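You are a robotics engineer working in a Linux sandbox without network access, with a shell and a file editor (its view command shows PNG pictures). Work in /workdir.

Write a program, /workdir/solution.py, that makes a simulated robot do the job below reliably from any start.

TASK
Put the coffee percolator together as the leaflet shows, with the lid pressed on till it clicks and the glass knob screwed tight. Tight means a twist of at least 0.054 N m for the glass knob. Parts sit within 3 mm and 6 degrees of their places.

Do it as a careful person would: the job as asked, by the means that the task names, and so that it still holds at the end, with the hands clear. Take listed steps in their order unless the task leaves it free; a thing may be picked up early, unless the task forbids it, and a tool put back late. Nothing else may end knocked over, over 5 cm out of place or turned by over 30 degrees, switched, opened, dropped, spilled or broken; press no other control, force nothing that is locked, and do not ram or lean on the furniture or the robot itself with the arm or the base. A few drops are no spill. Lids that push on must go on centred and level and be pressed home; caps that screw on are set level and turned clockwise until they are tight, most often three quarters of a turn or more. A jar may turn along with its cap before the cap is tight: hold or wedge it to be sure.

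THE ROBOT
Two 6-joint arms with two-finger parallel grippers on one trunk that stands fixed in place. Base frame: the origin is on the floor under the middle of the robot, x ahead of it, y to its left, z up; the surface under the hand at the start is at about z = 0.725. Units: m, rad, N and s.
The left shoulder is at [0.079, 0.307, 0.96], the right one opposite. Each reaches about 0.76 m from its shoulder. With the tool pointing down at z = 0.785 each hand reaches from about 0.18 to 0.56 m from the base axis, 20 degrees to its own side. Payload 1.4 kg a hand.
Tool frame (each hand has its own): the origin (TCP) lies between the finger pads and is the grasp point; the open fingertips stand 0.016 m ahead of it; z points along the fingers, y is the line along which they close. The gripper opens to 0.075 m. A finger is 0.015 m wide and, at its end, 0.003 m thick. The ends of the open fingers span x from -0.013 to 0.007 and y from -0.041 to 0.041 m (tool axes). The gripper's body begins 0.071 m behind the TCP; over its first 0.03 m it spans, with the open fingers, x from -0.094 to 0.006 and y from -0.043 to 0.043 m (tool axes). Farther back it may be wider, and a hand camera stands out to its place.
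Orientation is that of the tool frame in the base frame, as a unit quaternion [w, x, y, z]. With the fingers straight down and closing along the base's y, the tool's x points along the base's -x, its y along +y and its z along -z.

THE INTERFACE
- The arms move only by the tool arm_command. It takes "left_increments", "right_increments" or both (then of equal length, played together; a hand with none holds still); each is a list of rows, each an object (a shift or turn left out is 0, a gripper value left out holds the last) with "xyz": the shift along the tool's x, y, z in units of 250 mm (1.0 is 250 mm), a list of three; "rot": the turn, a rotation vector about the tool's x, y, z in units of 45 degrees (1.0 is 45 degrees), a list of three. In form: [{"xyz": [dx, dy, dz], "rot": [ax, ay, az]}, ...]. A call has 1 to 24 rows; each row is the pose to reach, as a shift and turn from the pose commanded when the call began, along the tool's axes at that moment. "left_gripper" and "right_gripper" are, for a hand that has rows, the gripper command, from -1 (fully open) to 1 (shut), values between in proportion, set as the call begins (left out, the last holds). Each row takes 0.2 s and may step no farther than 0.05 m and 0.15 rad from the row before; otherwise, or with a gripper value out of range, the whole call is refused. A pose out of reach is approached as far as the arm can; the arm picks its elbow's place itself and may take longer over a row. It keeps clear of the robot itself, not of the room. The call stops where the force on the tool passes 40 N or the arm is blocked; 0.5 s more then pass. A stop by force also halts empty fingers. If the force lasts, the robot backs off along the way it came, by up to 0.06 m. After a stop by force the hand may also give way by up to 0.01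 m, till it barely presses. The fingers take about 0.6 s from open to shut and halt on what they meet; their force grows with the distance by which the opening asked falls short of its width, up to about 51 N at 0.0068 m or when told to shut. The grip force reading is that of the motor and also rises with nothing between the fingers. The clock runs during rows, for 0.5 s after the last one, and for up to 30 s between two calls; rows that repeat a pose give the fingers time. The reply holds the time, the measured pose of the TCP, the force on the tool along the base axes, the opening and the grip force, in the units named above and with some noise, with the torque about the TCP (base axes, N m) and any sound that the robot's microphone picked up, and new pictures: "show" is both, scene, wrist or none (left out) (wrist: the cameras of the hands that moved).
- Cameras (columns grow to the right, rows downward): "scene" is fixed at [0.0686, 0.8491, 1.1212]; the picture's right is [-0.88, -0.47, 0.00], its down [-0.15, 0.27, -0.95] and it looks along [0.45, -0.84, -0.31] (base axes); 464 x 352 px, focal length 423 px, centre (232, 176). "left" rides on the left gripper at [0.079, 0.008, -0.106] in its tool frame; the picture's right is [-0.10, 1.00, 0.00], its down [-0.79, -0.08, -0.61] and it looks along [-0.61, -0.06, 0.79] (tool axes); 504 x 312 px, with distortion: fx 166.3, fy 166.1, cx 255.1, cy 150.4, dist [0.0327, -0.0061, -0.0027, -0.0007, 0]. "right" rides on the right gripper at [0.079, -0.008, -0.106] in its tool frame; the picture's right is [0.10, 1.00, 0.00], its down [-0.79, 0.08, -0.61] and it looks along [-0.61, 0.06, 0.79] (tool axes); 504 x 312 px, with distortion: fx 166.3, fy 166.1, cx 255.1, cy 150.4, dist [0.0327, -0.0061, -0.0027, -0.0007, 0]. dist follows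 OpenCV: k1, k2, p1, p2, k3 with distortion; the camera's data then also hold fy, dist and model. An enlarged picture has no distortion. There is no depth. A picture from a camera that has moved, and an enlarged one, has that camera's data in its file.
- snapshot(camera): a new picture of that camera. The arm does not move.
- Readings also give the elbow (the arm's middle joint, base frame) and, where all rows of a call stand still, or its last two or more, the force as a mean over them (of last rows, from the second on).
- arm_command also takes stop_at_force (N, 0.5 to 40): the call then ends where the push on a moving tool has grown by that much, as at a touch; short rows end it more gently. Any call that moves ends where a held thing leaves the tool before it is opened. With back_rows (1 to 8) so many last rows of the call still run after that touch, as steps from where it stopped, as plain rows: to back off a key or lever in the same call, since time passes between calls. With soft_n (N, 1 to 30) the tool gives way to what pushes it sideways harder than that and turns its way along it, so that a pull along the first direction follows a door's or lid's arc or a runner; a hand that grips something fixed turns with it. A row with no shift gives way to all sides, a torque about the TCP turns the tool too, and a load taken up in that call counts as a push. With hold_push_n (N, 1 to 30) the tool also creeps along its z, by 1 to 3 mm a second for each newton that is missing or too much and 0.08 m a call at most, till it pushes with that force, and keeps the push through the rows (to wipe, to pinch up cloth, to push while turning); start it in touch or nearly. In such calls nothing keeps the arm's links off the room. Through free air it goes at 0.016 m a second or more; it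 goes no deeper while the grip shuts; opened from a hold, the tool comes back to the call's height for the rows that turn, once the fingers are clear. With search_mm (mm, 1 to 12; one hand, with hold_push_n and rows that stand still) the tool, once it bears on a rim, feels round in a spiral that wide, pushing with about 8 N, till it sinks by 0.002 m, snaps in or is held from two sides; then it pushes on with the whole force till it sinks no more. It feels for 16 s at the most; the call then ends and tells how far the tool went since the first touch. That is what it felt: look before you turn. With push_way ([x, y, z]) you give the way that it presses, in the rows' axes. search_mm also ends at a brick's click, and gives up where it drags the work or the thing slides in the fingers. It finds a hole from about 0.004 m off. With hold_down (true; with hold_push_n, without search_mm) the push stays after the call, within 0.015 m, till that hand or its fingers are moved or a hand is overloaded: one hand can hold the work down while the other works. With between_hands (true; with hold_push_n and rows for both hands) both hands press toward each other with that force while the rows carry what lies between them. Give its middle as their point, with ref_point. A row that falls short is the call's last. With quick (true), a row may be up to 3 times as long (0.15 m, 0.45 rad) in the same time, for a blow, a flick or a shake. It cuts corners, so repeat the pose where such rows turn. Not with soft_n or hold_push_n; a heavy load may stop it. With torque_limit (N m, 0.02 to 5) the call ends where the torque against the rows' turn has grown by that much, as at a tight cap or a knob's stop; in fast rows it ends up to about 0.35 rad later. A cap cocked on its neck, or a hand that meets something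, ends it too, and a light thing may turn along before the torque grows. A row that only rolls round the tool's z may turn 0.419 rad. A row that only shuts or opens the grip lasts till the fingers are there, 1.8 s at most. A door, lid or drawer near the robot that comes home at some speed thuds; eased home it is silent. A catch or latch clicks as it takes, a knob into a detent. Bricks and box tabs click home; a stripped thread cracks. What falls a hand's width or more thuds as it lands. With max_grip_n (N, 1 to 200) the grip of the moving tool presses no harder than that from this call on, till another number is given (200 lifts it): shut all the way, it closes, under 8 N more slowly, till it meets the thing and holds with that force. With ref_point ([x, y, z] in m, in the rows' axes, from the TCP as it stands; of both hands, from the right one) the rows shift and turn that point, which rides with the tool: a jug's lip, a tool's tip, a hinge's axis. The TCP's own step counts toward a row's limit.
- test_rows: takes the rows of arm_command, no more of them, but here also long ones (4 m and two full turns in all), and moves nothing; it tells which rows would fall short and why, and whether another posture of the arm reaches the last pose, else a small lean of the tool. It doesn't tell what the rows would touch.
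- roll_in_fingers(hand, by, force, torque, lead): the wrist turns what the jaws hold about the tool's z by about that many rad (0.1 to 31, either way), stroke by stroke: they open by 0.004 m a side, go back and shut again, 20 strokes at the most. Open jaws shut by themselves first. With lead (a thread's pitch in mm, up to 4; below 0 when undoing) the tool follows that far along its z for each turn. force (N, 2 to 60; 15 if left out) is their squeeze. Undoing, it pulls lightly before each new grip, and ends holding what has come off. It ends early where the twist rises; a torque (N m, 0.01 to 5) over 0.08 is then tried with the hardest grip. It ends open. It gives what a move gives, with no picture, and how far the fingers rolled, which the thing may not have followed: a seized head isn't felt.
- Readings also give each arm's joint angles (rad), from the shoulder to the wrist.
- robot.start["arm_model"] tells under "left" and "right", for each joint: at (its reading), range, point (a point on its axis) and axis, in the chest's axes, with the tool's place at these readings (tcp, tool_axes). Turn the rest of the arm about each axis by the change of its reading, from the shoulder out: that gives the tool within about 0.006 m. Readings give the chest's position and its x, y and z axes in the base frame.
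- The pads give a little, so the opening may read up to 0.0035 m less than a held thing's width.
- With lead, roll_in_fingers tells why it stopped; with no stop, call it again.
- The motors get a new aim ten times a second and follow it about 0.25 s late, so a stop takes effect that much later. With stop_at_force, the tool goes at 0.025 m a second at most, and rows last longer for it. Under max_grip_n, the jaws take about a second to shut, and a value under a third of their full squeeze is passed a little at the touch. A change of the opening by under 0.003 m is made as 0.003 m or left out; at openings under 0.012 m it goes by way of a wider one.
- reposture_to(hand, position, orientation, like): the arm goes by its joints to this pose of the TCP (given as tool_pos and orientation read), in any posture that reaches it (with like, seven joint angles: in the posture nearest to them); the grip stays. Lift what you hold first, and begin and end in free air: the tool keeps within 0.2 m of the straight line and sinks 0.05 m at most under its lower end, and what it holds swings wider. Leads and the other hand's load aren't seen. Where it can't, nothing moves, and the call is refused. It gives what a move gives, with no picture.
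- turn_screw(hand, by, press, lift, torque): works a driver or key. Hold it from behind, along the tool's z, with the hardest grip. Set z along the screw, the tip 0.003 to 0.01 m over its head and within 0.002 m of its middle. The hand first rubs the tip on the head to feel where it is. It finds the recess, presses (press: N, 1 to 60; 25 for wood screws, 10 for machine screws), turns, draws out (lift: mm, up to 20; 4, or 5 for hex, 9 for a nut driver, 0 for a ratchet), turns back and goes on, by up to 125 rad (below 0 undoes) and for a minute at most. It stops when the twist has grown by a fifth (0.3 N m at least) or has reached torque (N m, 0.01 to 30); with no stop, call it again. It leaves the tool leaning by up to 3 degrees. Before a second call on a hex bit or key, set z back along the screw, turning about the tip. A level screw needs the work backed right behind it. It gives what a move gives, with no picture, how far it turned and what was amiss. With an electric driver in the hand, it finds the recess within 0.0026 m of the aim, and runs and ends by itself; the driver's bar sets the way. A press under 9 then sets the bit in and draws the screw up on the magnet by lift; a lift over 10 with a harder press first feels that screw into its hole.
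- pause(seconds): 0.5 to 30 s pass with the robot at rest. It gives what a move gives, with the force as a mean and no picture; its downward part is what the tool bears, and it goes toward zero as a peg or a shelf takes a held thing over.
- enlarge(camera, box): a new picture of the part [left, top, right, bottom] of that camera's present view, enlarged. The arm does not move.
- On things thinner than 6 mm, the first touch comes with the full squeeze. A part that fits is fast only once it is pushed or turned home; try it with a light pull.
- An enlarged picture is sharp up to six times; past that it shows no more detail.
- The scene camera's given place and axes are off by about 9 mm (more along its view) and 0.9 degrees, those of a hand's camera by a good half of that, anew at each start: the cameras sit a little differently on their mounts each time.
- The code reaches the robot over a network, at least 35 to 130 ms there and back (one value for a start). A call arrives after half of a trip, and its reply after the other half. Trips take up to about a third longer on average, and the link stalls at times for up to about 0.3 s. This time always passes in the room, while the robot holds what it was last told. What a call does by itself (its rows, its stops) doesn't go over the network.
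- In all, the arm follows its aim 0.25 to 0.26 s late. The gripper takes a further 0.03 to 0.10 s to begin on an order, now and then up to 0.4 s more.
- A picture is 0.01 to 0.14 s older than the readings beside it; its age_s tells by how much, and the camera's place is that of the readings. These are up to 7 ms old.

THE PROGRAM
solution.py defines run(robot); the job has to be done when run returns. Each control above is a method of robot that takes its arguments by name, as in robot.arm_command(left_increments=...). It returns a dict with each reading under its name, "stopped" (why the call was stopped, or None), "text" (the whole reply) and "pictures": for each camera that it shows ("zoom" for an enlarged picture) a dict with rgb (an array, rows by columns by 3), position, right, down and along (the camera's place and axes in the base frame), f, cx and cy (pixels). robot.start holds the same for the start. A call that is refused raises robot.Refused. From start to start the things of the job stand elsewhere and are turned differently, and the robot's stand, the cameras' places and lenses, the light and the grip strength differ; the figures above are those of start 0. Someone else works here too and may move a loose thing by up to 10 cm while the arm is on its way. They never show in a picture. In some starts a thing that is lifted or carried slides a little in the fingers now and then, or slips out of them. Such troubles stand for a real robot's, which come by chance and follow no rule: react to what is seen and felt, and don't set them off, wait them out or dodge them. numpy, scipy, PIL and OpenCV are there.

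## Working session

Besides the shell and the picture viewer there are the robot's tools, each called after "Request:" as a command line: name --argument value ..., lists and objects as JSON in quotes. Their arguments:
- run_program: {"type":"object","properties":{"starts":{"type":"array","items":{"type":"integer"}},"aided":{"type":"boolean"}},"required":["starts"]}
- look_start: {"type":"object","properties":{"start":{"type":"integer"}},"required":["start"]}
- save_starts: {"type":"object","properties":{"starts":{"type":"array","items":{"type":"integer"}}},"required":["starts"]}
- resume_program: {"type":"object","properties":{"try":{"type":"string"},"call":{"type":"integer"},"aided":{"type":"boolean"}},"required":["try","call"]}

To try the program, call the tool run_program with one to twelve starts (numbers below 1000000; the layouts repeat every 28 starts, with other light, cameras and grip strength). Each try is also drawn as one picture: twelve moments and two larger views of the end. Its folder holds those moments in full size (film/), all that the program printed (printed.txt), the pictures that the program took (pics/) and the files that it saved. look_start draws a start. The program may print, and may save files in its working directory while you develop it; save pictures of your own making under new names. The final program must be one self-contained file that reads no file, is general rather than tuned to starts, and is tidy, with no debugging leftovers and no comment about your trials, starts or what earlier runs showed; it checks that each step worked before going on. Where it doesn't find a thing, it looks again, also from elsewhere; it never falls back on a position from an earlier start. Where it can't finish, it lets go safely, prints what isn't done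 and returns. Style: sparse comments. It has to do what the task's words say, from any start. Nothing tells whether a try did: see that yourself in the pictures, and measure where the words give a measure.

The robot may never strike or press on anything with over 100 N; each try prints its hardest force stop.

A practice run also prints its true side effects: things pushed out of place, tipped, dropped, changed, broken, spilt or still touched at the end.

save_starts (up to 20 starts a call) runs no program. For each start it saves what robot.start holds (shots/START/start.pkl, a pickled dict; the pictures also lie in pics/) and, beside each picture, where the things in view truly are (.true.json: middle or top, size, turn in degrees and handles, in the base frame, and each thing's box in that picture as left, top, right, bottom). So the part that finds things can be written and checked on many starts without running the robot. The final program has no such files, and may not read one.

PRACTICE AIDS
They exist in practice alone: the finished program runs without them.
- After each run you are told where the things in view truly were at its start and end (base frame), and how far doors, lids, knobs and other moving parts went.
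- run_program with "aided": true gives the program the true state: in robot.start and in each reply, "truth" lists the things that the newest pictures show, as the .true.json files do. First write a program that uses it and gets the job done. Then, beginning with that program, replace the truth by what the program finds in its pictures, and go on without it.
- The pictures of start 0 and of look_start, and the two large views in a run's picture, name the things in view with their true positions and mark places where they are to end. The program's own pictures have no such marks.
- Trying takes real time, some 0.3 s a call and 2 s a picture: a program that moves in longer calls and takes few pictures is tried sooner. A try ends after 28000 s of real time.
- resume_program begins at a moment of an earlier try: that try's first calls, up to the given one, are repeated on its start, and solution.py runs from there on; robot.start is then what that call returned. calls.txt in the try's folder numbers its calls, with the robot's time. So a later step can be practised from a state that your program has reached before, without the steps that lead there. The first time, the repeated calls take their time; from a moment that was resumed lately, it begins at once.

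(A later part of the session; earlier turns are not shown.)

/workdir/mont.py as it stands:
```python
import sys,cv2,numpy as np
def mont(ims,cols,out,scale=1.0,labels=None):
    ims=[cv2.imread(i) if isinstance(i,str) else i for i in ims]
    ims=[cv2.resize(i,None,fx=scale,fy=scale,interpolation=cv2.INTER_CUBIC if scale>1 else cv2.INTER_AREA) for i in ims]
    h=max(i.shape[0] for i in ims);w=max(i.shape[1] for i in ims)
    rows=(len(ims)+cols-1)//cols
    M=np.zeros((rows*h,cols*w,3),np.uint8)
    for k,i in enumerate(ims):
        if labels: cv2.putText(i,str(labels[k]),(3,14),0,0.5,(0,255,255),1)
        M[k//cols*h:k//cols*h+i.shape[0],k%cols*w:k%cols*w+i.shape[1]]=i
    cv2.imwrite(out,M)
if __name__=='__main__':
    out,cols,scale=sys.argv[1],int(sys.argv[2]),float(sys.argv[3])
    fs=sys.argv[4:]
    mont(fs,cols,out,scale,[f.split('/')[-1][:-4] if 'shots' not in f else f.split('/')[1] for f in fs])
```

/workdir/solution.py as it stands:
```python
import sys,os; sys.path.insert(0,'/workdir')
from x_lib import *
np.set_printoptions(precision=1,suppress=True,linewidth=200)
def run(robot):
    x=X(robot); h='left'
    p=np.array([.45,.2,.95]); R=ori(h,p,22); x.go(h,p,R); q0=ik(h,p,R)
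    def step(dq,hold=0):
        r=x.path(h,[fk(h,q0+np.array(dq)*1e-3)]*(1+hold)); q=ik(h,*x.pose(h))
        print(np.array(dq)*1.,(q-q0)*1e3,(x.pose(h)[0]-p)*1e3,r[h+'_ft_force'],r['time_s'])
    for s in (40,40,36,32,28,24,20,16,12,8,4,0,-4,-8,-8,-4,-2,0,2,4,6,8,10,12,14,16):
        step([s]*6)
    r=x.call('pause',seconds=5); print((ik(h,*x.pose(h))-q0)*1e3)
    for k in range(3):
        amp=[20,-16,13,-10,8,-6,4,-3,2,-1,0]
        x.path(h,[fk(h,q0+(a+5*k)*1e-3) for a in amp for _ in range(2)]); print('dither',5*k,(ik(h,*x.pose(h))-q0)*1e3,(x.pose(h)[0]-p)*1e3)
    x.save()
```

```bash
cd /workdir; mkdir -p src
cat > src/a_base.py <<'E'
"""Assemble a coffee percolator: stem, spring, basket, filter disc, spreader plate, lid, knob."""
from collections import namedtuple

import cv2
import numpy as np
from scipy.spatial.transform import Rotation

cv2.setNumThreads(1)
MM = 1e-3
TABLE = 0.725
BOARD = TABLE + 8 * MM
UP = np.array([0.0, 0.0, 1.0])
HANDS = ("left", "right")

Pose = namedtuple("Pose", "p R")


class Trouble(Exception):
    """A step did not work."""


# ---------------------------------------------------------------- geometry

def norm(v):
    return np.linalg.norm(v, axis=-1)


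def unit(v):
    return v / np.maximum(norm(v), 1e-12)[..., None]


def turn(rotvec):
    return Rotation.from_rotvec(rotvec).as_matrix()


def rotvec(R):
    return Rotation.from_matrix(R).as_rotvec()


def angle(a, b):
    return np.degrees(np.arctan2(norm(np.cross(a, b)), np.sum(a * b, -1)))


def frame(axis):
    """The least rotation that takes the vertical to this axis."""
    side = np.cross(UP, axis)
    return turn((unit(side) if norm(side) > 1e-9 else np.array([1.0, 0, 0])) * np.radians(angle(UP, axis)))


def compose(a, b):
    return Pose(a.p + a.R @ b.p, a.R @ b.R)


def invert(a):
    return Pose(-a.p @ a.R, a.R.T)


def shifted(a, by):
    return Pose(a.p + by, a.R)


def tool_axes(heading, pitch, roll=0.0):
    """Fingers down, leaning away from the robot by pitch (degrees), in the plane of this heading (rad)."""
    return turn(UP * heading) @ turn([0, np.radians(180 - pitch), 0]) @ turn(UP * np.radians(roll))


# ---------------------------------------------------------------- kinematics

SHOULDER = {"left": np.array([0.06, 0.3, 0.96]), "right": np.array([0.06, -0.3, 0.96])}
OFFSET, UPPER, FORE, CRANK, WRIST = 0.02, 0.264, 0.2522, 0.2402, 0.074
HAND = np.array([0.0443, 0.0, 0.1662])
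LOW = np.array([-1.7, -1.2, 0.3, -1.536, 0.1, -2.059])
HIGH = np.array([1.7, 2.059, 2.7, 1.536, 3.04, 2.059])


def heading(hand, p):
    return np.arctan2(p[1] - SHOULDER[hand][1], p[0] - SHOULDER[hand][0])


def forward(hand, q):
    out, side = np.array([np.cos(q[0]), np.sin(q[0]), 0]), np.array([-np.sin(q[0]), np.cos(q[0]), 0])
    upper, fore, wrist = (out * np.sin(t) + UP * np.cos(t) for t in (q[1], q[1] + q[2] - CRANK, q[1] + q[2] + q[3]))
    z = wrist * np.sin(q[4]) - side * np.cos(q[4])
    x = np.cross(side, wrist)
    x = x * np.cos(q[5]) + np.cross(z, x) * np.sin(q[5])
    R = np.stack([x, np.cross(z, x), z], 1)
    return Pose(SHOULDER[hand] + OFFSET * out + UPPER * upper + FORE * fore + WRIST * wrist + R @ HAND, R)


def inverse(hand, pose):
    """Joint angles for one pose or a stack of poses; out of reach, the elbow comes out straight."""
    p, R = pose
    w, z = p - R @ HAND - SHOULDER[hand], R[..., 2]
    yaw = np.arctan2(w[..., 1], w[..., 0])
    out = np.stack([np.cos(yaw), np.sin(yaw), 0 * yaw], -1)
    side = np.cross(UP, out)
    t = np.arctan2(np.sum(z * out, -1), z[..., 2]) % (2 * np.pi)
    r, h = np.sum(w * out, -1) - OFFSET - WRIST * np.sin(t), w[..., 2] - WRIST * np.cos(t)
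    bend = np.arccos(np.clip((r * r + h * h - UPPER ** 2 - FORE ** 2) / (2 * UPPER * FORE), -1, 1))
    lift = np.arctan2(r, h) - np.arctan2(FORE * np.sin(bend), UPPER + FORE * np.cos(bend))
    x = unit(np.cross(side, z))
    roll = np.arctan2(np.sum(np.cross(x, R[..., 0]) * z, -1), np.sum(x * R[..., 0], -1))
    swing = np.arccos(np.clip(-np.sum(z * side, -1), -1, 1))
    return np.stack([yaw, lift, bend + CRANK, t - lift - bend - CRANK, swing, roll], -1)


def joint_margin(q):
    return np.minimum(q - LOW, HIGH - q).min(-1)


def sag(q):
    """Lever arms of the hand's weight about the three pitch joints."""
    wrist = 0.12 * np.sin(q[1] + q[2] + q[3])
    elbow = wrist + FORE * np.sin(q[1] + q[2] - CRANK)
    return np.array([0, elbow + UPPER * np.sin(q[1]), elbow, wrist, 0, 0])


class Calibration:
    """How one arm and its camera truly lie: joint offsets, sag, the camera's turn and shift on its mount."""
    MEAN = np.r_[np.zeros(6), 0.04, 0.025, 0.06, np.zeros(6)]
    SPREAD = np.r_[0.02, 0.015, 0.015, 0.04, 0.03, 0.03, [0.015] * 3, [0.006] * 3, [0.003] * 3]

    def __init__(self, hand, mount):
        self.hand, self.given_mount, self.values = hand, mount, self.MEAN.copy()

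    def error(self, q):
        return self.values[:6] + np.r_[0, self.values[6:9], 0, 0] * sag(q)

    def true(self, read):
        q = inverse(self.hand, read)
        return compose(forward(self.hand, q + self.error(q)), compose(invert(forward(self.hand, q)), read))

    def joints(self, true):
        q = inverse(self.hand, true)
        return q - self.error(q - self.error(q))

    def mount(self):
        """The camera in the tool frame; its turn is taken about the fingertips, which it sees."""
        R = turn(self.values[9:12])
        return compose(Pose(self.values[12:] + TIP - R @ TIP, R), self.given_mount)


TIP = np.array([0.0, 0.0, 0.016])
E
cat > src/b_view.py <<'E'


# ---------------------------------------------------------------- pictures

def camera_pose(picture):
    u, _, v = np.linalg.svd(np.stack([picture[k] for k in ("right", "down", "along")], 1))
    return Pose(np.array(picture["position"], float), u @ v)


class View:
    """A hand camera's picture, placed by the arm's calibration."""

    def __init__(self, picture, calibration, gap):
        self.rgb, self.calibration, self.gap = picture["rgb"], calibration, gap
        self.f = np.array([picture["f"], picture.get("fy", picture["f"])])
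        self.centre = np.array([picture["cx"], picture["cy"]]) - 0.5
        self.dist = picture.get("dist")
        self.size = np.array(self.rgb.shape[1::-1])
        self.read = compose(camera_pose(picture), invert(calibration.given_mount))
        self.place()

    def place(self):
        self.tool = self.calibration.true(self.read)
        self.p, self.R = compose(self.tool, self.calibration.mount())

    def project(self, points):
        c = (points - self.p) @ self.R
        xy = np.clip(c[..., :2] / np.maximum(c[..., 2:], 1e-4), -2.2, 2.2)
        if self.dist is not None:
            k1, k2, p1, p2, _ = self.dist
            x, y = xy[..., 0], xy[..., 1]
            r = x * x + y * y
            g = 1 + k1 * r + k2 * r * r
            xy = np.stack([x * g + 2 * p1 * x * y + p2 * (r + 2 * x * x),
                           y * g + p1 * (r + 2 * y * y) + 2 * p2 * x * y], -1)
        return xy * self.f + self.centre

    def contains(self, uv, margin=2):
        return ((uv >= margin) & (uv < self.size - 1 - margin)).all(-1)

    def pixel(self, point):
        """The width that one pixel covers at this point."""
        return (point - self.p) @ self.R[:, 2] / self.f[0]

    def tones(self):
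        return np.log(self.rgb.astype(np.float32) + 20)

    def unblocked(self):
        """A mask of the pixels that the hand does not cover."""
        mask = np.full(self.rgb.shape[:2], 255, np.uint8)
        for piece in hand_pieces(self.gap):
            uv = self.project(self.tool.p + piece @ self.tool.R.T)
            cv2.fillConvexPoly(mask, cv2.convexHull(uv.astype(np.int32)), 0)
        return cv2.erode(mask, np.ones((9, 9), np.uint8), borderValue=0)


def sample(image, uv, mode=cv2.INTER_LINEAR):
    uv = uv.astype(np.float32)
    return cv2.remap(image, uv[..., 0], uv[..., 1], mode)


# Sections through a finger: place along the tool's z, far edge, near edge, thickness.
FINGER = MM * np.array([[16, -8, 6, 3], [-14, -37, 6, 8], [-40, -62, 7, 17], [-60, -96, 7, 23], [-71, -96, 7, 23]])


def hand_pieces(gap):
    """The fingers and the gripper's body as convex pieces in the tool frame."""
    pieces = [np.array([[x, side * (gap / 2 + y), z] for z, far, near, thick in FINGER[k:k + 2]
                        for x in (far, near) for y in (0, thick)])
              for side in (-1, 1) for k in range(len(FINGER) - 1)]
    return pieces + [np.array([[x, y, z] for x in (-0.094, 0.008) for y in (-0.05, 0.05) for z in (-0.068, -0.13)])]


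class Map:
    """A level grid onto which pictures are laid."""

    def __init__(self, low, high, step):
        self.low, self.step = np.array(low), step
        self.xy = np.stack(np.meshgrid(*(np.arange(a, b, step) for a, b in zip(low, high)), indexing="ij"), -1)

    def points(self, z):
        return np.dstack([self.xy, np.full(self.xy.shape[:2], z)])

    def lay(self, view, z):
        uv = view.project(self.points(z))
        return sample(view.rgb, uv, cv2.INTER_CUBIC), sample(view.unblocked(), uv, cv2.INTER_NEAREST) > 0

    def place(self, columns_rows):
        return self.low + np.asarray(columns_rows)[..., ::-1] * self.step


# ---------------------------------------------------------------- calibration from the table's texture

def table_features(view):
    grid = Map(view.p[:2] - [0.25, 0.45], view.p[:2] + [0.5, 0.45], 1.2 * MM)
    rgb, seen = grid.lay(view, TABLE)
    seen &= norm(grid.points(TABLE) - view.p) < 0.6
    grey = cv2.cvtColor(rgb, cv2.COLOR_RGB2GRAY)
    grey = cv2.convertScaleAbs(grey, alpha=120 / max(np.median(grey[seen]), 10))
    keys, marks = cv2.SIFT_create(900, contrastThreshold=0.008, edgeThreshold=15).detectAndCompute(
        grey, cv2.erode(seen.astype(np.uint8), np.ones((9, 9), np.uint8)))
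    if len(keys) < 12:
        return None
    xy = grid.place([k.pt for k in keys])
    return xy, unit((np.c_[xy, np.full(len(xy), TABLE)] - view.p) @ view.R), marks


def match_features(a, b):
    pairs = np.array([(m.queryIdx, m.trainIdx) for m, n in cv2.BFMatcher().knnMatch(a[2], b[2], k=2)
                      if m.distance < 0.8 * n.distance and norm(a[0][m.queryIdx] - b[0][m.trainIdx]) < 0.08])
    if len(pairs) < 12:
        return []
    _, good = cv2.findHomography(a[0][pairs[:, 0]], b[0][pairs[:, 1]], cv2.RANSAC, 3 * MM)
    if good is None or good.sum() < 12:
        return []
    pairs = pairs[good[:, 0] > 0]
    return [(a[1][i], b[1][j]) for i, j in pairs[::len(pairs) // 50 + 1]]


def calibrate(views, calibrations):
    """Set the arms' errors so that all pictures agree on the table top. Returns the misfit that is left."""
    features = [table_features(v) for v in views]
    matches = [(i, j, a, b) for i in range(len(views)) for j in range(i) if features[i] and features[j]
               for a, b in match_features(features[i], features[j])]
    if len(matches) < 200:
        return np.inf
    first, second, ray_a, ray_b = (np.array(column) for column in zip(*matches))
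    mean, spread = np.array([c.values for c in calibrations]), np.tile(Calibration.SPREAD, (len(calibrations), 1))
    spread[:, 12:] = 0.2 * MM

    def misfit(x):
        for c, values in zip(calibrations, mean + spread * x.reshape(mean.shape)):
            c.values = values
        for v in views:
            v.place()
        p, R = np.array([v.p for v in views]), np.array([v.R for v in views])
        spots, ranges = [], 0
        for index, ray in ((first, ray_a), (second, ray_b)):
            d = np.einsum("nij,nj->ni", R[index], ray)
            t = (TABLE - p[index, 2]) / d[:, 2]
            spots.append((p[index] + d * t[:, None])[:, :2])
            ranges = ranges + t
        slip = (spots[0] - spots[1]) * (0.7 / ranges)[:, None] / MM
        # A feature above the table slips along this way only, so the two ways are weighed apart.
        way = unit((p[first, :2] - spots[0]) / (p[first, 2:] - TABLE) - (p[second, :2] - spots[0]) / (p[second, 2:] - TABLE))
        return np.r_[np.sum(slip * way, 1), slip[:, 0] * way[:, 1] - slip[:, 1] * way[:, 0]]

    x = np.zeros(mean.size)
    for k in range(14):
        r = misfit(x)
        if k % 4 == 0:
            J = np.stack([(misfit(x + 0.01 * e) - r) / 0.01 for e in np.eye(len(x))], 1)
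        w = 0.03 / (1 + (r / max(0.7, 20 * 0.65 ** k)) ** 2)
        x -= np.linalg.solve(J.T @ (J * w[:, None]) + np.eye(len(x)), J.T @ (w * r) + x)
    return np.median(np.abs(misfit(x))) * MM
E
cat > src/d_arm.py <<'E'


# ---------------------------------------------------------------- motion

OPEN = 0.075


class Arm:
    """One arm, moved in true poses."""

    def __init__(self, rig, hand):
        self.rig, self.hand = rig, hand
        picture = rig.reply["pictures"][hand]
        self.calibration = Calibration(hand, compose(invert(self.read()), camera_pose(picture)))
        self.lens = picture

    def reading(self, name):
        return self.rig.reply[f"{self.hand}_{name}"]

    def read(self):
        w, x, y, z = self.reading("orientation")
        return Pose(np.array(self.reading("tool_pos"), float), Rotation.from_quat([x, y, z, w]).as_matrix())

    def pose(self):
        return self.calibration.true(self.read())

    def gap(self):
        return self.reading("finger_gap")

    def rows(self, path):
        """Rows that lead from the present reading through these joint angles."""
        here = invert(self.read())
        steps = [compose(here, forward(self.hand, q)) for q in path]
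        return [{"xyz": (s.p / 0.25).tolist(), "rot": (rotvec(s.R) / (np.pi / 4)).tolist()} for s in steps]

    def follow(self, path, **options):
        for k in range(0, len(path), 24):
            reply = self.rig.call("arm_command", **{f"{self.hand}_increments": self.rows(path[k:k + 24])}, **options)
            if reply["stopped"]:
                return reply["stopped"]
        return None

    def joint_path(self, goal, step=0.03):
        a, b = inverse(self.hand, self.read()), self.calibration.joints(goal)
        poses = [forward(self.hand, q) for q in np.linspace(a, b, 9)]
        rate = max(max(norm(v.p - u.p) / step, norm(rotvec(u.R.T @ v.R)) / 0.11) for u, v in zip(poses, poses[1:]))
        return list(np.linspace(a, b, int(8 * rate) + 2)[1:]) + [b]

    def straight_path(self, goal, step):
        p, R = self.pose()
        spin = rotvec(R.T @ goal.R)
        n = int(max(norm(goal.p - p) / step, norm(spin) / 0.1)) + 1
        return [self.calibration.joints(Pose(p + (goal.p - p) * k / n, R @ turn(spin * k / n))) for k in range(1, n + 1)]

    def move(self, goal, step=0.02, **options):
        return self.follow(self.straight_path(goal, step), **options)

    def settle(self, goal, tolerance=0.4 * MM, tries=6):
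        for _ in range(tries):
            if norm(self.pose().p - goal.p) < tolerance or self.move(goal):
                break

    def grip(self, gap, force=200):
        command = float(np.clip(1 - 2 * gap / OPEN, -1, 1))
        self.rig.call("arm_command", **{f"{self.hand}_increments": [{}] * 6, f"{self.hand}_gripper": command},
                      max_grip_n=force)

    def view(self, picture):
        return View(picture, self.calibration, self.gap())

    def snapshot(self):
        return self.view(self.rig.call("snapshot", camera=self.hand)["pictures"][self.hand])

    def zoom(self, points, room=0.0):
        """An enlarged picture that holds these points, with some room around them."""
        wide = self.view(self.lens)
        wide.read = self.read()
        wide.place()
        points = np.atleast_2d(points)
        uv, pad = wide.project(points), room / wide.pixel(points.mean(0))
        low, high = np.clip(uv.min(0) - pad, 0, wide.size), np.clip(uv.max(0) + pad, 0, wide.size)
        half = wide.size / 2 * np.clip(((high - low) / wide.size).max(), 1 / 6, 1)
        middle = np.clip((low + high) / 2, half, wide.size - half)
        box = [int(round(v)) for v in (*(middle - half), *(middle + half))]
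        return self.view(self.rig.call("enlarge", camera=self.hand, box=box)["pictures"]["zoom"])


class Rig:
    """The robot with its latest readings."""

    def __init__(self, robot):
        self.robot, self.reply = robot, robot.start
        self.arms = {hand: Arm(self, hand) for hand in HANDS}

    def call(self, name, **arguments):
        reply = getattr(self.robot, name)(**arguments)
        if "left_tool_pos" in reply:
            self.reply = reply
        return reply

    def move_both(self, goals):
        for _ in range(4):
            paths = {hand: self.arms[hand].joint_path(goal) for hand, goal in goals.items()}
            n = max(len(path) for path in paths.values())
            rows = {f"{hand}_increments": self.arms[hand].rows((path + path[-1:] * n)[:min(n, 24)])
                    for hand, path in paths.items()}
            if self.call("arm_command", **rows)["stopped"]:
                raise Trouble("an arm was stopped on its way")
            if n <= 24:
                return


# Where the hands look from: reach, bearing toward the middle (degrees), height, pitch, roll.
SURVEY = [(0.22, 0, 0.95, -8, 0), (0.24, -30, 0.94, 10, 55), (0.36, -20, 0.94, -3, 0), (0.46, -8, 0.95, 14, -35),
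          (0.40, 2, 1.00, 12, 0), (0.45, 12, 0.94, 10, 35), (0.35, 16, 0.94, -3, 0), (0.27, 18, 0.95, 20, -55)]


def survey_pose(hand, reach, bearing, height, pitch, roll):
    side = 1 if hand == "left" else -1
    way = np.radians(bearing) * side
    p = np.r_[SHOULDER[hand][:2] + reach * np.array([np.cos(way), np.sin(way)]), height]
    return Pose(p, tool_axes(way, pitch, roll * side))
E
cat > build.sh <<'E'
cd /workdir; cat src/[a-y]_*.py > core.py
E
cat > x_dev.py <<'E'
import sys,pickle,time; sys.path.insert(0,'/workdir')
import numpy as np
np.set_printoptions(precision=4,suppress=True,linewidth=200)
class Rec:
    """wraps the robot, logs all calls to log.pkl (appending)"""
    def __init__(s,robot):
        s.r=robot; s.start=robot.start; s.Refused=robot.Refused; s.f=open('log.pkl','wb'); s.n=0; s.truth={}; s.tag=''
        s.put('start',{},robot.start)
    def put(s,n,k,r):
        for t in r.get('truth') or []: s.truth[t['name']]=t
        pickle.dump((n,k,dict(r),s.tag),s.f); s.f.flush()
    def __getattr__(s,n):
        def f(**k):
            r=getattr(s.r,n)(**k); s.n+=1; s.put(n,k,r); return r
        return f
def load(run):
    f=open(run+'/log.pkl','rb'); L=[]
    while True:
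        try: L.append(pickle.load(f))
        except Exception: return L
NAMES={'pot':'percolator pot','stem':'pump stem','spring':'basket spring','basket':'grounds basket','disc':'filter disc','plate':'spreader plate','lid':'percolator lid','knob':'glass knob'}
E
sh build.sh; cat > x_collect.py <<'E'
from x_dev import *
from core import *
def run(robot):
    robot=Rec(robot); rig=Rig(robot); A=rig.arms; views=[]
    for k,s in enumerate(SURVEY):
        rig.move_both({h:survey_pose(h,*s) for h in HANDS})
        robot.tag='survey'; views+=[A[h].snapshot() for h in HANDS]
        if k in (0,2,6):
            robot.tag='finger'
            for h in HANDS:
                A[h].grip({0:.075,2:.02,6:.045}[k]); t=A[h].pose(); g=A[h].gap()/2
                A[h].zoom(t.p+np.array([[0,g,.016],[0,-g,.016],[-.02,0,-.01]])@t.R.T,.012)
                A[h].grip(.075)
    t=time.time(); print('cal',calibrate(views,[A[h].calibration for h in HANDS]),time.time()-t)
    pickle.dump({h:A[h].calibration.values for h in HANDS},open('cal.pkl','wb'))
    for h,n,size in (('left','pot',.06),('left','stem',.075),('left','basket',.05),('left','plate',.05),('right','lid',.06),('right','disc',.04),('right','spring',.025),('right','knob',.03)):
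        T=robot.truth[NAMES[n]]; c=np.array(T['centre']); a=A[h]; way=heading(h,c); d=np.array([np.cos(way),np.sin(way),0])
        top=T['foot_top_z'][1]
        if n=='pot': c[2]=.85
        for j,(back,up,pit) in enumerate(((.0,.13,5),(.02,.045,22))):
            p=np.r_[c[:2],max(top+up,.92 if (h=='left' and j==0) else 0)]-d*back
            if n=='stem' and T['tilt']<30: p[2]=.92; p-=d*.03*(1-j)
            if n in('basket','plate') and j==1 and robot.truth['pump stem']['tilt']<30:
                s=np.array(robot.truth['pump stem']['centre']); 
                if min(norm((s-p+d*k)[:2]) for k in (-.05,0,.06,.12))<.085: p[2]=.905
            while True:
                ok=[t for t in range(pit,44) if joint_margin(a.calibration.joints(Pose(p,tool_axes(way,t))))>.06]
                if ok: break
                p=p-d*.01
            g=Pose(p,tool_axes(way,ok[0])); robot.tag=f'{n}{j}'
            if j==0:
                cur=a.pose()
                if cur.p[2]<.9: a.move(Pose(np.r_[cur.p[:2]-.04*unit((cur.p-SHOULDER[h])[:2]),.92],cur.R))
                hi=Pose(np.r_[p[:2]-d[:2]*.03,max(p[2],.92)],tool_axes(way,max(ok[0],15))); a.follow(a.joint_path(hi))
            st=a.move(g); a.settle(g,.001,2)
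            if st: print(n,st)
            a.zoom(c,size)
E
echo 'import sys; sys.path.insert(0,"/workdir")
from x_collect import run' > solution.py
python3 -c "
from core import *
for s in SURVEY:
    P=survey_pose('left',*s); q=inverse('left',P); F=forward('left',q); print(P.p.round(2),joint_margin(q).round(2),abs(F.R-P.R).max().round(5),abs(F.p-P.p).max().round(5))
print(tool_axes(0,20).round(2))"
```

```text
[0.28 0.3  0.95] 0.23 0.0 0.0
[0.27 0.18 0.94] 0.54 0.0 0.0
[0.4  0.18 0.94] 0.17 0.0 0.0
[0.52 0.24 0.95] 0.34 0.0 0.0
[0.46 0.31 1.  ] 0.2 0.0 0.0
[0.5  0.39 0.94] 0.28 0.0 0.0
[0.4  0.4  0.94] 0.19 0.0 0.0
[0.32 0.38 0.95] 0.54 0.0 0.0
[[-0.94  0.    0.34]
 [ 0.    1.    0.  ]
 [-0.34  0.   -0.94]]
```

Request:
run_program --starts '[28,1,30,3,4,6,7,8,9,11,12,13]' --aided true

```text
start 28: the program ran to its end; ended at 108 s after 97 calls; force stops 0; side effects: none; picture: runs/007_start28/film.png
truly, at the start (base frame, m): percolator pot middle [0.386, 0.041, 0.792], turned -59.0 degrees; pump stem middle [0.524, 0.245, 0.804], turned -127.0 degrees; basket spring middle [0.374, -0.177, 0.741], turned 126.0 degrees; grounds basket middle [0.39, 0.214, 0.753], turned -170.0 degrees; filter disc middle [0.32, -0.242, 0.738], turned -110.0 degrees; spreader plate middle [0.443, 0.411, 0.742], turned 158.0 degrees; percolator lid middle [0.518, -0.178, 0.749], turned 102.0 degrees; glass knob middle [0.452, -0.366, 0.74], turned -108.0 degrees; blue prep board middle [0.438, 0.32, 0.729], turned -83.0 degrees; teal prep board middle [0.433, -0.205, 0.729], turned -92.0 degrees; yellow beaker middle [0.535, -0.45, 0.769], turned -90.0 degrees; green beaker middle [0.63, -0.405, 0.769], turned -90.0 degrees
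truly, at the end (base frame, m): percolator pot middle [0.386, 0.041, 0.792], turned -59.0 degrees; pump stem middle [0.524, 0.245, 0.804], turned -127.0 degrees; grounds basket middle [0.39, 0.214, 0.753], turned -170.0 degrees; filter disc middle [0.32, -0.242, 0.738], turned -110.0 degrees; spreader plate middle [0.443, 0.411, 0.742], turned 158.0 degrees; percolator lid middle [0.518, -0.178, 0.749], turned 102.0 degrees; glass knob middle [0.452, -0.366, 0.74], turned -108.0 degrees; blue prep board middle [0.438, 0.32, 0.729], turned -83.0 degrees; yellow beaker middle [0.535, -0.45, 0.769], turned -90.0 degrees; teal prep board middle [0.433, -0.205, 0.729], turned -92.0 degrees; green beaker middle [0.63, -0.405, 0.769], turned -90.0 degrees; yellow beaker lid middle [0.525, -0.555, 0.735], turned -90.0 degrees; purple beaker middle [0.725, -0.45, 0.769], turned -90.0 degrees; green beaker lid middle [0.525, -0.65, 0.735], turned -90.0 degrees; cup caddy middle [0.654, -0.65, 0.741], turned -90.0 degrees; purple beaker lid middle [0.525, -0.745, 0.735], turned -90.0 degrees
cal 0.0021588630067747275 5.711812496185303

start 1: the program ran to its end; ended at 129 s after 116 calls; force stops 0; side effects: none; picture: runs/007_start1/film.png
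truly, at the start (base frame, m): percolator pot middle [0.523, 0.081, 0.792], turned -74.0 degrees; pump stem middle [0.781, 0.306, 0.739], turned -122.0 degrees; basket spring middle [0.525, -0.146, 0.741], turned -34.0 degrees; grounds basket middle [0.411, 0.32, 0.753], turned 70.0 degrees; filter disc middle [0.382, -0.305, 0.738], turned 90.0 degrees; spreader plate middle [0.549, 0.442, 0.741], turned -41.0 degrees; percolator lid middle [0.643, -0.142, 0.747], turned 9.0 degrees; glass knob middle [0.526, -0.208, 0.748], turned -149.0 degrees; teal prep board middle [0.493, -0.242, 0.729], turned -88.0 degrees; blue prep board middle [0.525, 0.326, 0.729], turned -88.0 degrees
truly, at the end (base frame, m): percolator pot middle [0.523, 0.081, 0.792], turned -74.0 degrees; pump stem middle [0.781, 0.306, 0.739], turned -122.0 degrees; basket spring middle [0.525, -0.146, 0.741], turned -34.0 degrees; grounds basket middle [0.411, 0.32, 0.753], turned 70.0 degrees; filter disc middle [0.382, -0.305, 0.738], turned 90.0 degrees; spreader plate middle [0.549, 0.442, 0.741], turned -41.0 degrees; percolator lid middle [0.643, -0.142, 0.747], turned 9.0 degrees; glass knob middle [0.526, -0.208, 0.748], turned -149.0 degrees; teal prep board middle [0.493, -0.242, 0.729], turned -88.0 degrees; blue prep board middle [0.525, 0.326, 0.729], turned -88.0 degrees; yellow beaker middle [0.635, -0.45, 0.769], turned -90.0 degrees; green beaker middle [0.73, -0.405, 0.769], turned -90.0 degrees; yellow beaker lid middle [0.625, -0.555, 0.735], turned -90.0 degrees; purple beaker middle [0.825, -0.45, 0.769], turned -90.0 degrees; percolator leaflet middle [0.867, -0.027, 0.858], turned -77.0 degrees
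cal 0.0015472171537352086 4.00354528427124

start 30: the simulator could not run this start; take another

start 3: the simulator could not run this start; take another

start 4: the program ran to its end; ended at 122 s after 112 calls; force stops 0; side effects: none; picture: runs/007_start4/film.png
truly, at the start (base frame, m): percolator pot middle [0.571, 0.226, 0.792], turned -148.0 degrees; pump stem middle [0.775, 0.482, 0.739], turned -48.0 degrees; basket spring middle [0.489, -0.116, 0.741], turned 143.0 degrees; grounds basket middle [0.373, 0.398, 0.752], turned -39.0 degrees; filter disc middle [0.406, -0.162, 0.738], turned -174.0 degrees; spreader plate middle [0.594, 0.556, 0.742], turned -5.0 degrees; percolator lid middle [0.405, -0.041, 0.749], turned -101.0 degrees; glass knob middle [0.588, -0.144, 0.748], turned 99.0 degrees; teal prep board middle [0.507, -0.1, 0.729], turned -90.0 degrees; yellow beaker middle [0.635, -0.3, 0.769], turned -90.0 degrees
truly, at the end (base frame, m): percolator pot middle [0.571, 0.226, 0.792], turned -148.0 degrees; pump stem middle [0.775, 0.482, 0.739], turned -48.0 degrees; basket spring middle [0.489, -0.116, 0.741], turned 143.0 degrees; grounds basket middle [0.373, 0.398, 0.752], turned -39.0 degrees; filter disc middle [0.406, -0.162, 0.738], turned -174.0 degrees; spreader plate middle [0.594, 0.556, 0.742], turned -5.0 degrees; percolator lid middle [0.405, -0.041, 0.749], turned -101.0 degrees; glass knob middle [0.588, -0.144, 0.748], turned 99.0 degrees; teal prep board middle [0.507, -0.1, 0.729], turned -90.0 degrees; blue prep board middle [0.528, 0.455, 0.729], turned -87.0 degrees; yellow beaker middle [0.635, -0.3, 0.769], turned -90.0 degrees; green beaker middle [0.73, -0.255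, 0.769], turned -90.0 degrees; yellow beaker lid middle [0.625, -0.405, 0.735], turned -90.0 degrees; purple beaker middle [0.825, -0.3, 0.769], turned -90.0 degrees; green beaker lid middle [0.625, -0.5, 0.735], turned -90.0 degrees; cup caddy middle [0.754, -0.5, 0.741], turned -90.0 degrees
cal 0.0026586909776429427 4.259781360626221

start 6: the simulator could not run this start; take another

start 7: the simulator could not run this start; take another

start 8: the program ran to its end; ended at 121 s after 110 calls; force stops 0; side effects: none; picture: runs/007_start8/film.png
truly, at the start (base frame, m): percolator pot middle [0.458, 0.106, 0.792], turned 31.0 degrees; pump stem middle [0.598, 0.285, 0.804], turned -140.0 degrees; basket spring middle [0.593, -0.266, 0.741], turned -13.0 degrees; grounds basket middle [0.343, 0.261, 0.751], turned 180.0 degrees; filter disc middle [0.384, -0.113, 0.738], turned -160.0 degrees; spreader plate middle [0.463, 0.472, 0.742], turned 109.0 degrees; percolator lid middle [0.62, -0.18, 0.749], turned 0.0 degrees; glass knob middle [0.336, -0.211, 0.748], turned -76.0 degrees; teal prep board middle [0.477, -0.17, 0.729], turned -86.0 degrees; blue prep board middle [0.494, 0.37, 0.729], turned -83.0 degrees; yellow beaker middle [0.585, -0.4, 0.769], turned -90.0 degrees
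truly, at the end (base frame, m): percolator pot middle [0.458, 0.106, 0.792], turned 31.0 degrees; pump stem middle [0.598, 0.285, 0.804], turned -140.0 degrees; basket spring middle [0.593, -0.266, 0.741], turned -13.0 degrees; grounds basket middle [0.343, 0.261, 0.751], turned 180.0 degrees; filter disc middle [0.384, -0.113, 0.738], turned -160.0 degrees; spreader plate middle [0.463, 0.472, 0.742], turned 109.0 degrees; percolator lid middle [0.62, -0.18, 0.749], turned 0.0 degrees; glass knob middle [0.336, -0.211, 0.748], turned -76.0 degrees; blue prep board middle [0.494, 0.37, 0.729], turned -83.0 degrees; teal prep board middle [0.477, -0.17, 0.729], turned -86.0 degrees; yellow beaker middle [0.585, -0.4, 0.769], turned -90.0 degrees; green beaker middle [0.68, -0.355, 0.769], turned -90.0 degrees; yellow beaker lid middle [0.575, -0.505, 0.735], turned -90.0 degrees; percolator leaflet middle [0.776, 0.173, 0.858], turned -89.0 degrees
cal 0.0032843823322689643 4.340726613998413

start 9: the program ran to its end; ended at 118 s after 106 calls; force stops 0; side effects: none; picture: runs/007_start9/film.png
truly, at the start (base frame, m): percolator pot middle [0.519, 0.12, 0.792], turned 74.0 degrees; pump stem middle [0.429, 0.321, 0.804], turned -116.0 degrees; basket spring middle [0.363, -0.086, 0.741], turned -128.0 degrees; grounds basket middle [0.43, 0.445, 0.753], turned -175.0 degrees; filter disc middle [0.536, -0.252, 0.736], turned -4.0 degrees; spreader plate middle [0.55, 0.402, 0.742], turned -63.0 degrees; percolator lid middle [0.538, -0.135, 0.749], turned -105.0 degrees; glass knob middle [0.299, -0.161, 0.748], turned 85.0 degrees; teal prep board middle [0.412, -0.148, 0.729], turned -82.0 degrees; blue prep board middle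 [0.462, 0.354, 0.729], turned -91.0 degrees; yellow beaker middle [0.535, -0.4, 0.769], turned -90.0 degrees
truly, at the end (base frame, m): percolator pot middle [0.519, 0.12, 0.792], turned 74.0 degrees; pump stem middle [0.429, 0.321, 0.804], turned -116.0 degrees; basket spring middle [0.363, -0.086, 0.741], turned -128.0 degrees; grounds basket middle [0.43, 0.445, 0.753], turned -175.0 degrees; filter disc middle [0.536, -0.252, 0.736], turned -4.0 degrees; spreader plate middle [0.55, 0.402, 0.742], turned -63.0 degrees; percolator lid middle [0.538, -0.135, 0.749], turned -105.0 degrees; glass knob middle [0.299, -0.161, 0.748], turned 85.0 degrees; teal prep board middle [0.412, -0.148, 0.729], turned -82.0 degrees; blue prep board middle [0.462, 0.354, 0.729], turned -91.0 degrees; yellow beaker middle [0.535, -0.4, 0.769], turned -90.0 degrees; green beaker middle [0.63, -0.355, 0.769], turned -90.0 degrees; percolator leaflet middle [0.777, 0.077, 0.858], turned -82.0 degrees
cal 0.00209694294433663 4.115671396255493

start 11: the program ran to its end; ended at 123 s after 114 calls; force stops 0; side effects: none; picture: runs/007_start11/film.png
truly, at the start (base frame, m): percolator pot middle [0.515, 0.112, 0.792], turned 113.0 degrees; pump stem middle [0.661, 0.299, 0.804], turned 56.0 degrees; basket spring middle [0.637, -0.049, 0.732], turned -179.0 degrees; grounds basket middle [0.524, 0.456, 0.753], turned 105.0 degrees; filter disc middle [0.558, -0.25, 0.738], turned -143.0 degrees; spreader plate middle [0.658, 0.418, 0.742], turned -59.0 degrees; percolator lid middle [0.529, -0.13, 0.749], turned 49.0 degrees; glass knob middle [0.373, -0.248, 0.748], turned -90.0 degrees; blue prep board middle [0.555, 0.367, 0.729], turned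 -93.0 degrees
truly, at the end (base frame, m): percolator pot middle [0.515, 0.112, 0.792], turned 113.0 degrees; pump stem middle [0.661, 0.299, 0.804], turned 56.0 degrees; grounds basket middle [0.524, 0.456, 0.753], turned 105.0 degrees; filter disc middle [0.558, -0.25, 0.738], turned -143.0 degrees; spreader plate middle [0.658, 0.418, 0.742], turned -59.0 degrees; percolator lid middle [0.529, -0.13, 0.749], turned 49.0 degrees; glass knob middle [0.373, -0.248, 0.748], turned -90.0 degrees; blue prep board middle [0.555, 0.367, 0.729], turned -93.0 degrees; teal prep board middle [0.51, -0.197, 0.729], turned -82.0 degrees; yellow beaker middle [0.635, -0.4, 0.769], turned -90.0 degrees; yellow beaker lid middle [0.625, -0.505, 0.735], turned -90.0 degrees; green beaker middle [0.73, -0.355, 0.769], turned -90.0 degrees; percolator leaflet middle [0.855, 0.027, 0.858], turned -84.0 degrees; green beaker lid middle [0.625, -0.6, 0.735], turned -90.0 degrees
cal 0.0015967324471687053 4.51972770690918

start 12: the program ran to its end; ended at 126 s after 110 calls; force stops 1, the hardest at 40 N; side effects: none; picture: runs/007_start12/film.png
truly, at the start (base frame, m): percolator pot middle [0.427, 0.129, 0.792], turned 166.0 degrees; pump stem middle [0.725, 0.359, 0.739], turned 99.0 degrees; basket spring middle [0.625, -0.126, 0.741], turned 77.0 degrees; grounds basket middle [0.46, 0.268, 0.753], turned -60.0 degrees; filter disc middle [0.347, -0.03, 0.73], turned -138.0 degrees; spreader plate middle [0.537, 0.445, 0.742], turned -159.0 degrees; percolator lid middle [0.433, -0.228, 0.749], turned 97.0 degrees; glass knob middle [0.529, -0.142, 0.748], turned 101.0 degrees; teal prep board middle [0.522, -0.159, 0.729], turned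 -86.0 degrees; blue prep board middle [0.478, 0.37, 0.729], turned -85.0 degrees; yellow beaker middle [0.585, -0.4, 0.769], turned -90.0 degrees
truly, at the end (base frame, m): percolator pot middle [0.427, 0.129, 0.792], turned 166.0 degrees; pump stem middle [0.725, 0.359, 0.739], turned 99.0 degrees; basket spring middle [0.625, -0.126, 0.741], turned 77.0 degrees; grounds basket middle [0.46, 0.268, 0.753], turned -60.0 degrees; filter disc middle [0.347, -0.03, 0.73], turned -138.0 degrees; spreader plate middle [0.482, 0.391, 0.742], turned -158.0 degrees; percolator lid middle [0.433, -0.228, 0.749], turned 97.0 degrees; glass knob middle [0.529, -0.142, 0.748], turned 101.0 degrees; teal prep board middle [0.522, -0.159, 0.729], turned -86.0 degrees; blue prep board middle [0.478, 0.37, 0.729], turned -85.0 degrees; yellow beaker middle [0.585, -0.4, 0.769], turned -90.0 degrees; green beaker middle [0.68, -0.355, 0.769], turned -90.0 degrees; purple beaker middle [0.775, -0.4, 0.769], turned -90.0 degrees; percolator leaflet middle [0.843, 0.135, 0.858], turned -102.0 degrees
cal 0.001798843627541216 11.340914487838745

start 13: the program ran to its end; ended at 111 s after 100 calls; force stops 0; side effects: none; picture: runs/007_start13/film.png
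truly, at the start (base frame, m): percolator pot middle [0.456, 0.217, 0.792], turned 140.0 degrees; pump stem middle [0.379, 0.368, 0.804], turned 102.0 degrees; basket spring middle [0.413, -0.083, 0.741], turned 105.0 degrees; grounds basket middle [0.314, 0.477, 0.751], turned 166.0 degrees; filter disc middle [0.433, -0.168, 0.738], turned -163.0 degrees; spreader plate middle [0.427, 0.593, 0.74], turned 163.0 degrees; percolator lid middle [0.515, 0.017, 0.749], turned -165.0 degrees; glass knob middle [0.531, -0.153, 0.748], turned 51.0 degrees; yellow beaker lid middle [0.575, -0.405, 0.735], turned -90.0 degrees; green beaker lid middle [0.575, -0.5, 0.735], turned -90.0 degrees; teal prep board middle [0.509, -0.055, 0.729], turned -77.0 degrees; yellow beaker middle [0.585, -0.3, 0.769], turned -90.0 degrees; purple beaker lid middle [0.575, -0.595, 0.735], turned -90.0 degrees; blue prep board middle [0.475, 0.475, 0.729], turned -90.0 degrees
truly, at the end (base frame, m): percolator pot middle [0.456, 0.217, 0.792], turned 140.0 degrees; pump stem middle [0.379, 0.368, 0.804], turned 102.0 degrees; basket spring middle [0.496, -0.122, 0.741], turned 51.0 degrees; grounds basket middle [0.314, 0.477, 0.751], turned 166.0 degrees; filter disc middle [0.433, -0.168, 0.738], turned -163.0 degrees; spreader plate middle [0.427, 0.593, 0.74], turned 163.0 degrees; percolator lid middle [0.515, 0.017, 0.749], turned -165.0 degrees; glass knob middle [0.531, -0.153, 0.748], turned 51.0 degrees; blue prep board middle [0.475, 0.475, 0.729], turned -90.0 degrees; teal prep board middle [0.509, -0.055, 0.729], turned -77.0 degrees; yellow beaker middle [0.585, -0.3, 0.769], turned -90.0 degrees; green beaker middle [0.68, -0.255, 0.769], turned -90.0 degrees;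 yellow beaker lid middle [0.575, -0.405, 0.735], turned -90.0 degrees; purple beaker middle [0.775, -0.3, 0.769], turned -90.0 degrees; cup caddy middle [0.704, -0.5, 0.741], turned -90.0 degrees
cal 0.0015888247699606117 10.999487400054932
```

```bash
cd /workdir
python3 - <<'E'
s=open('/workdir/x_dev.py').read()
s=s.replace("import sys,pickle,time;","import sys,pickle,time,signal;")
s=s.replace("    def __init__(s,robot):\n","    def __init__(s,robot,limit=900):\n        def boom(*a): raise SystemError('WATCHDOG')\n        signal.signal(signal.SIGALRM,boom); signal.setitimer(signal.ITIMER_REAL,limit,5)\n")
open('/workdir/x_dev.py','w').write(s)
E
cat > x_data.py <<'E'
from x_dev import *
from core import *
import glob,os
from mont import mont
RUNS=[f'runs/007_start{s}' for s in (28,1,30,3,4,6,7,8,9,11,12,13)]
class Fake:
    def __init__(s,st): s.start=st
def dataset(run,cal='cal.pkl'):
    L=load(run); rig=Rig(Fake(L[0][2])); out=[]; truth={}
    if cal and os.path.exists(run+'/'+cal):
        for h,v in pickle.load(open(run+'/'+cal,'rb')).items(): rig.arms[h].calibration.values=v
    for n,k,r,tag in L:
        for t in r.get('truth') or []: truth[t['name']]=t
        if 'left_tool_pos' in r: rig.reply=r
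        if n in('snapshot','enlarge') and k['camera']!='scene':
            h=k['camera']; v=rig.arms[h].view(r['pictures']['zoom' if n=='enlarge' else h]); v.tag=tag; v.hand=h
            v.truth={s:truth.get(l) for s,l in NAMES.items()}; out.append(v)
    return rig,out
E
python3 - <<'E'
from x_data import *
for n,k,r,tag in load('runs/007_start12'):
    if r['stopped']: print(tag,r['stopped'],r['left_tool_pos'],r['left_ft_force'],r['right_tool_pos'],r['right_ft_force'])
D={r:dataset(r)[1] for r in RUNS}
ims=[];lab=[]
for r,V in D.items():
    for v in V:
        if v.tag in('knob0','knob1','spring0','spring1'): ims.append(v.rgb[:,76:-76,::-1].copy()); lab.append(r[14:]+v.tag)
mont(ims,8,'v/a.png',.62,lab)
ims=[];lab=[]
for r,V in D.items():
    for v in V:
        if v.tag in('stem0','stem1') and v.truth['stem']['tilt']>30: ims.append(v.rgb[...,::-1].copy()); lab.append(r[14:]+v.tag)
mont(ims,3,'v/b.png',1,lab)
E
```

```text
stem1 stopped in row 1 (left hand): the force on the tool passed its limit at 40 N (the readings are from after the stop); the commanded pose is now the measured one [0.7142, 0.3587, 0.8325] [7.6, 0.8, -0.1] [0.3184, -0.3838, 0.9551] [0.3, 0.6, -0.6]
```

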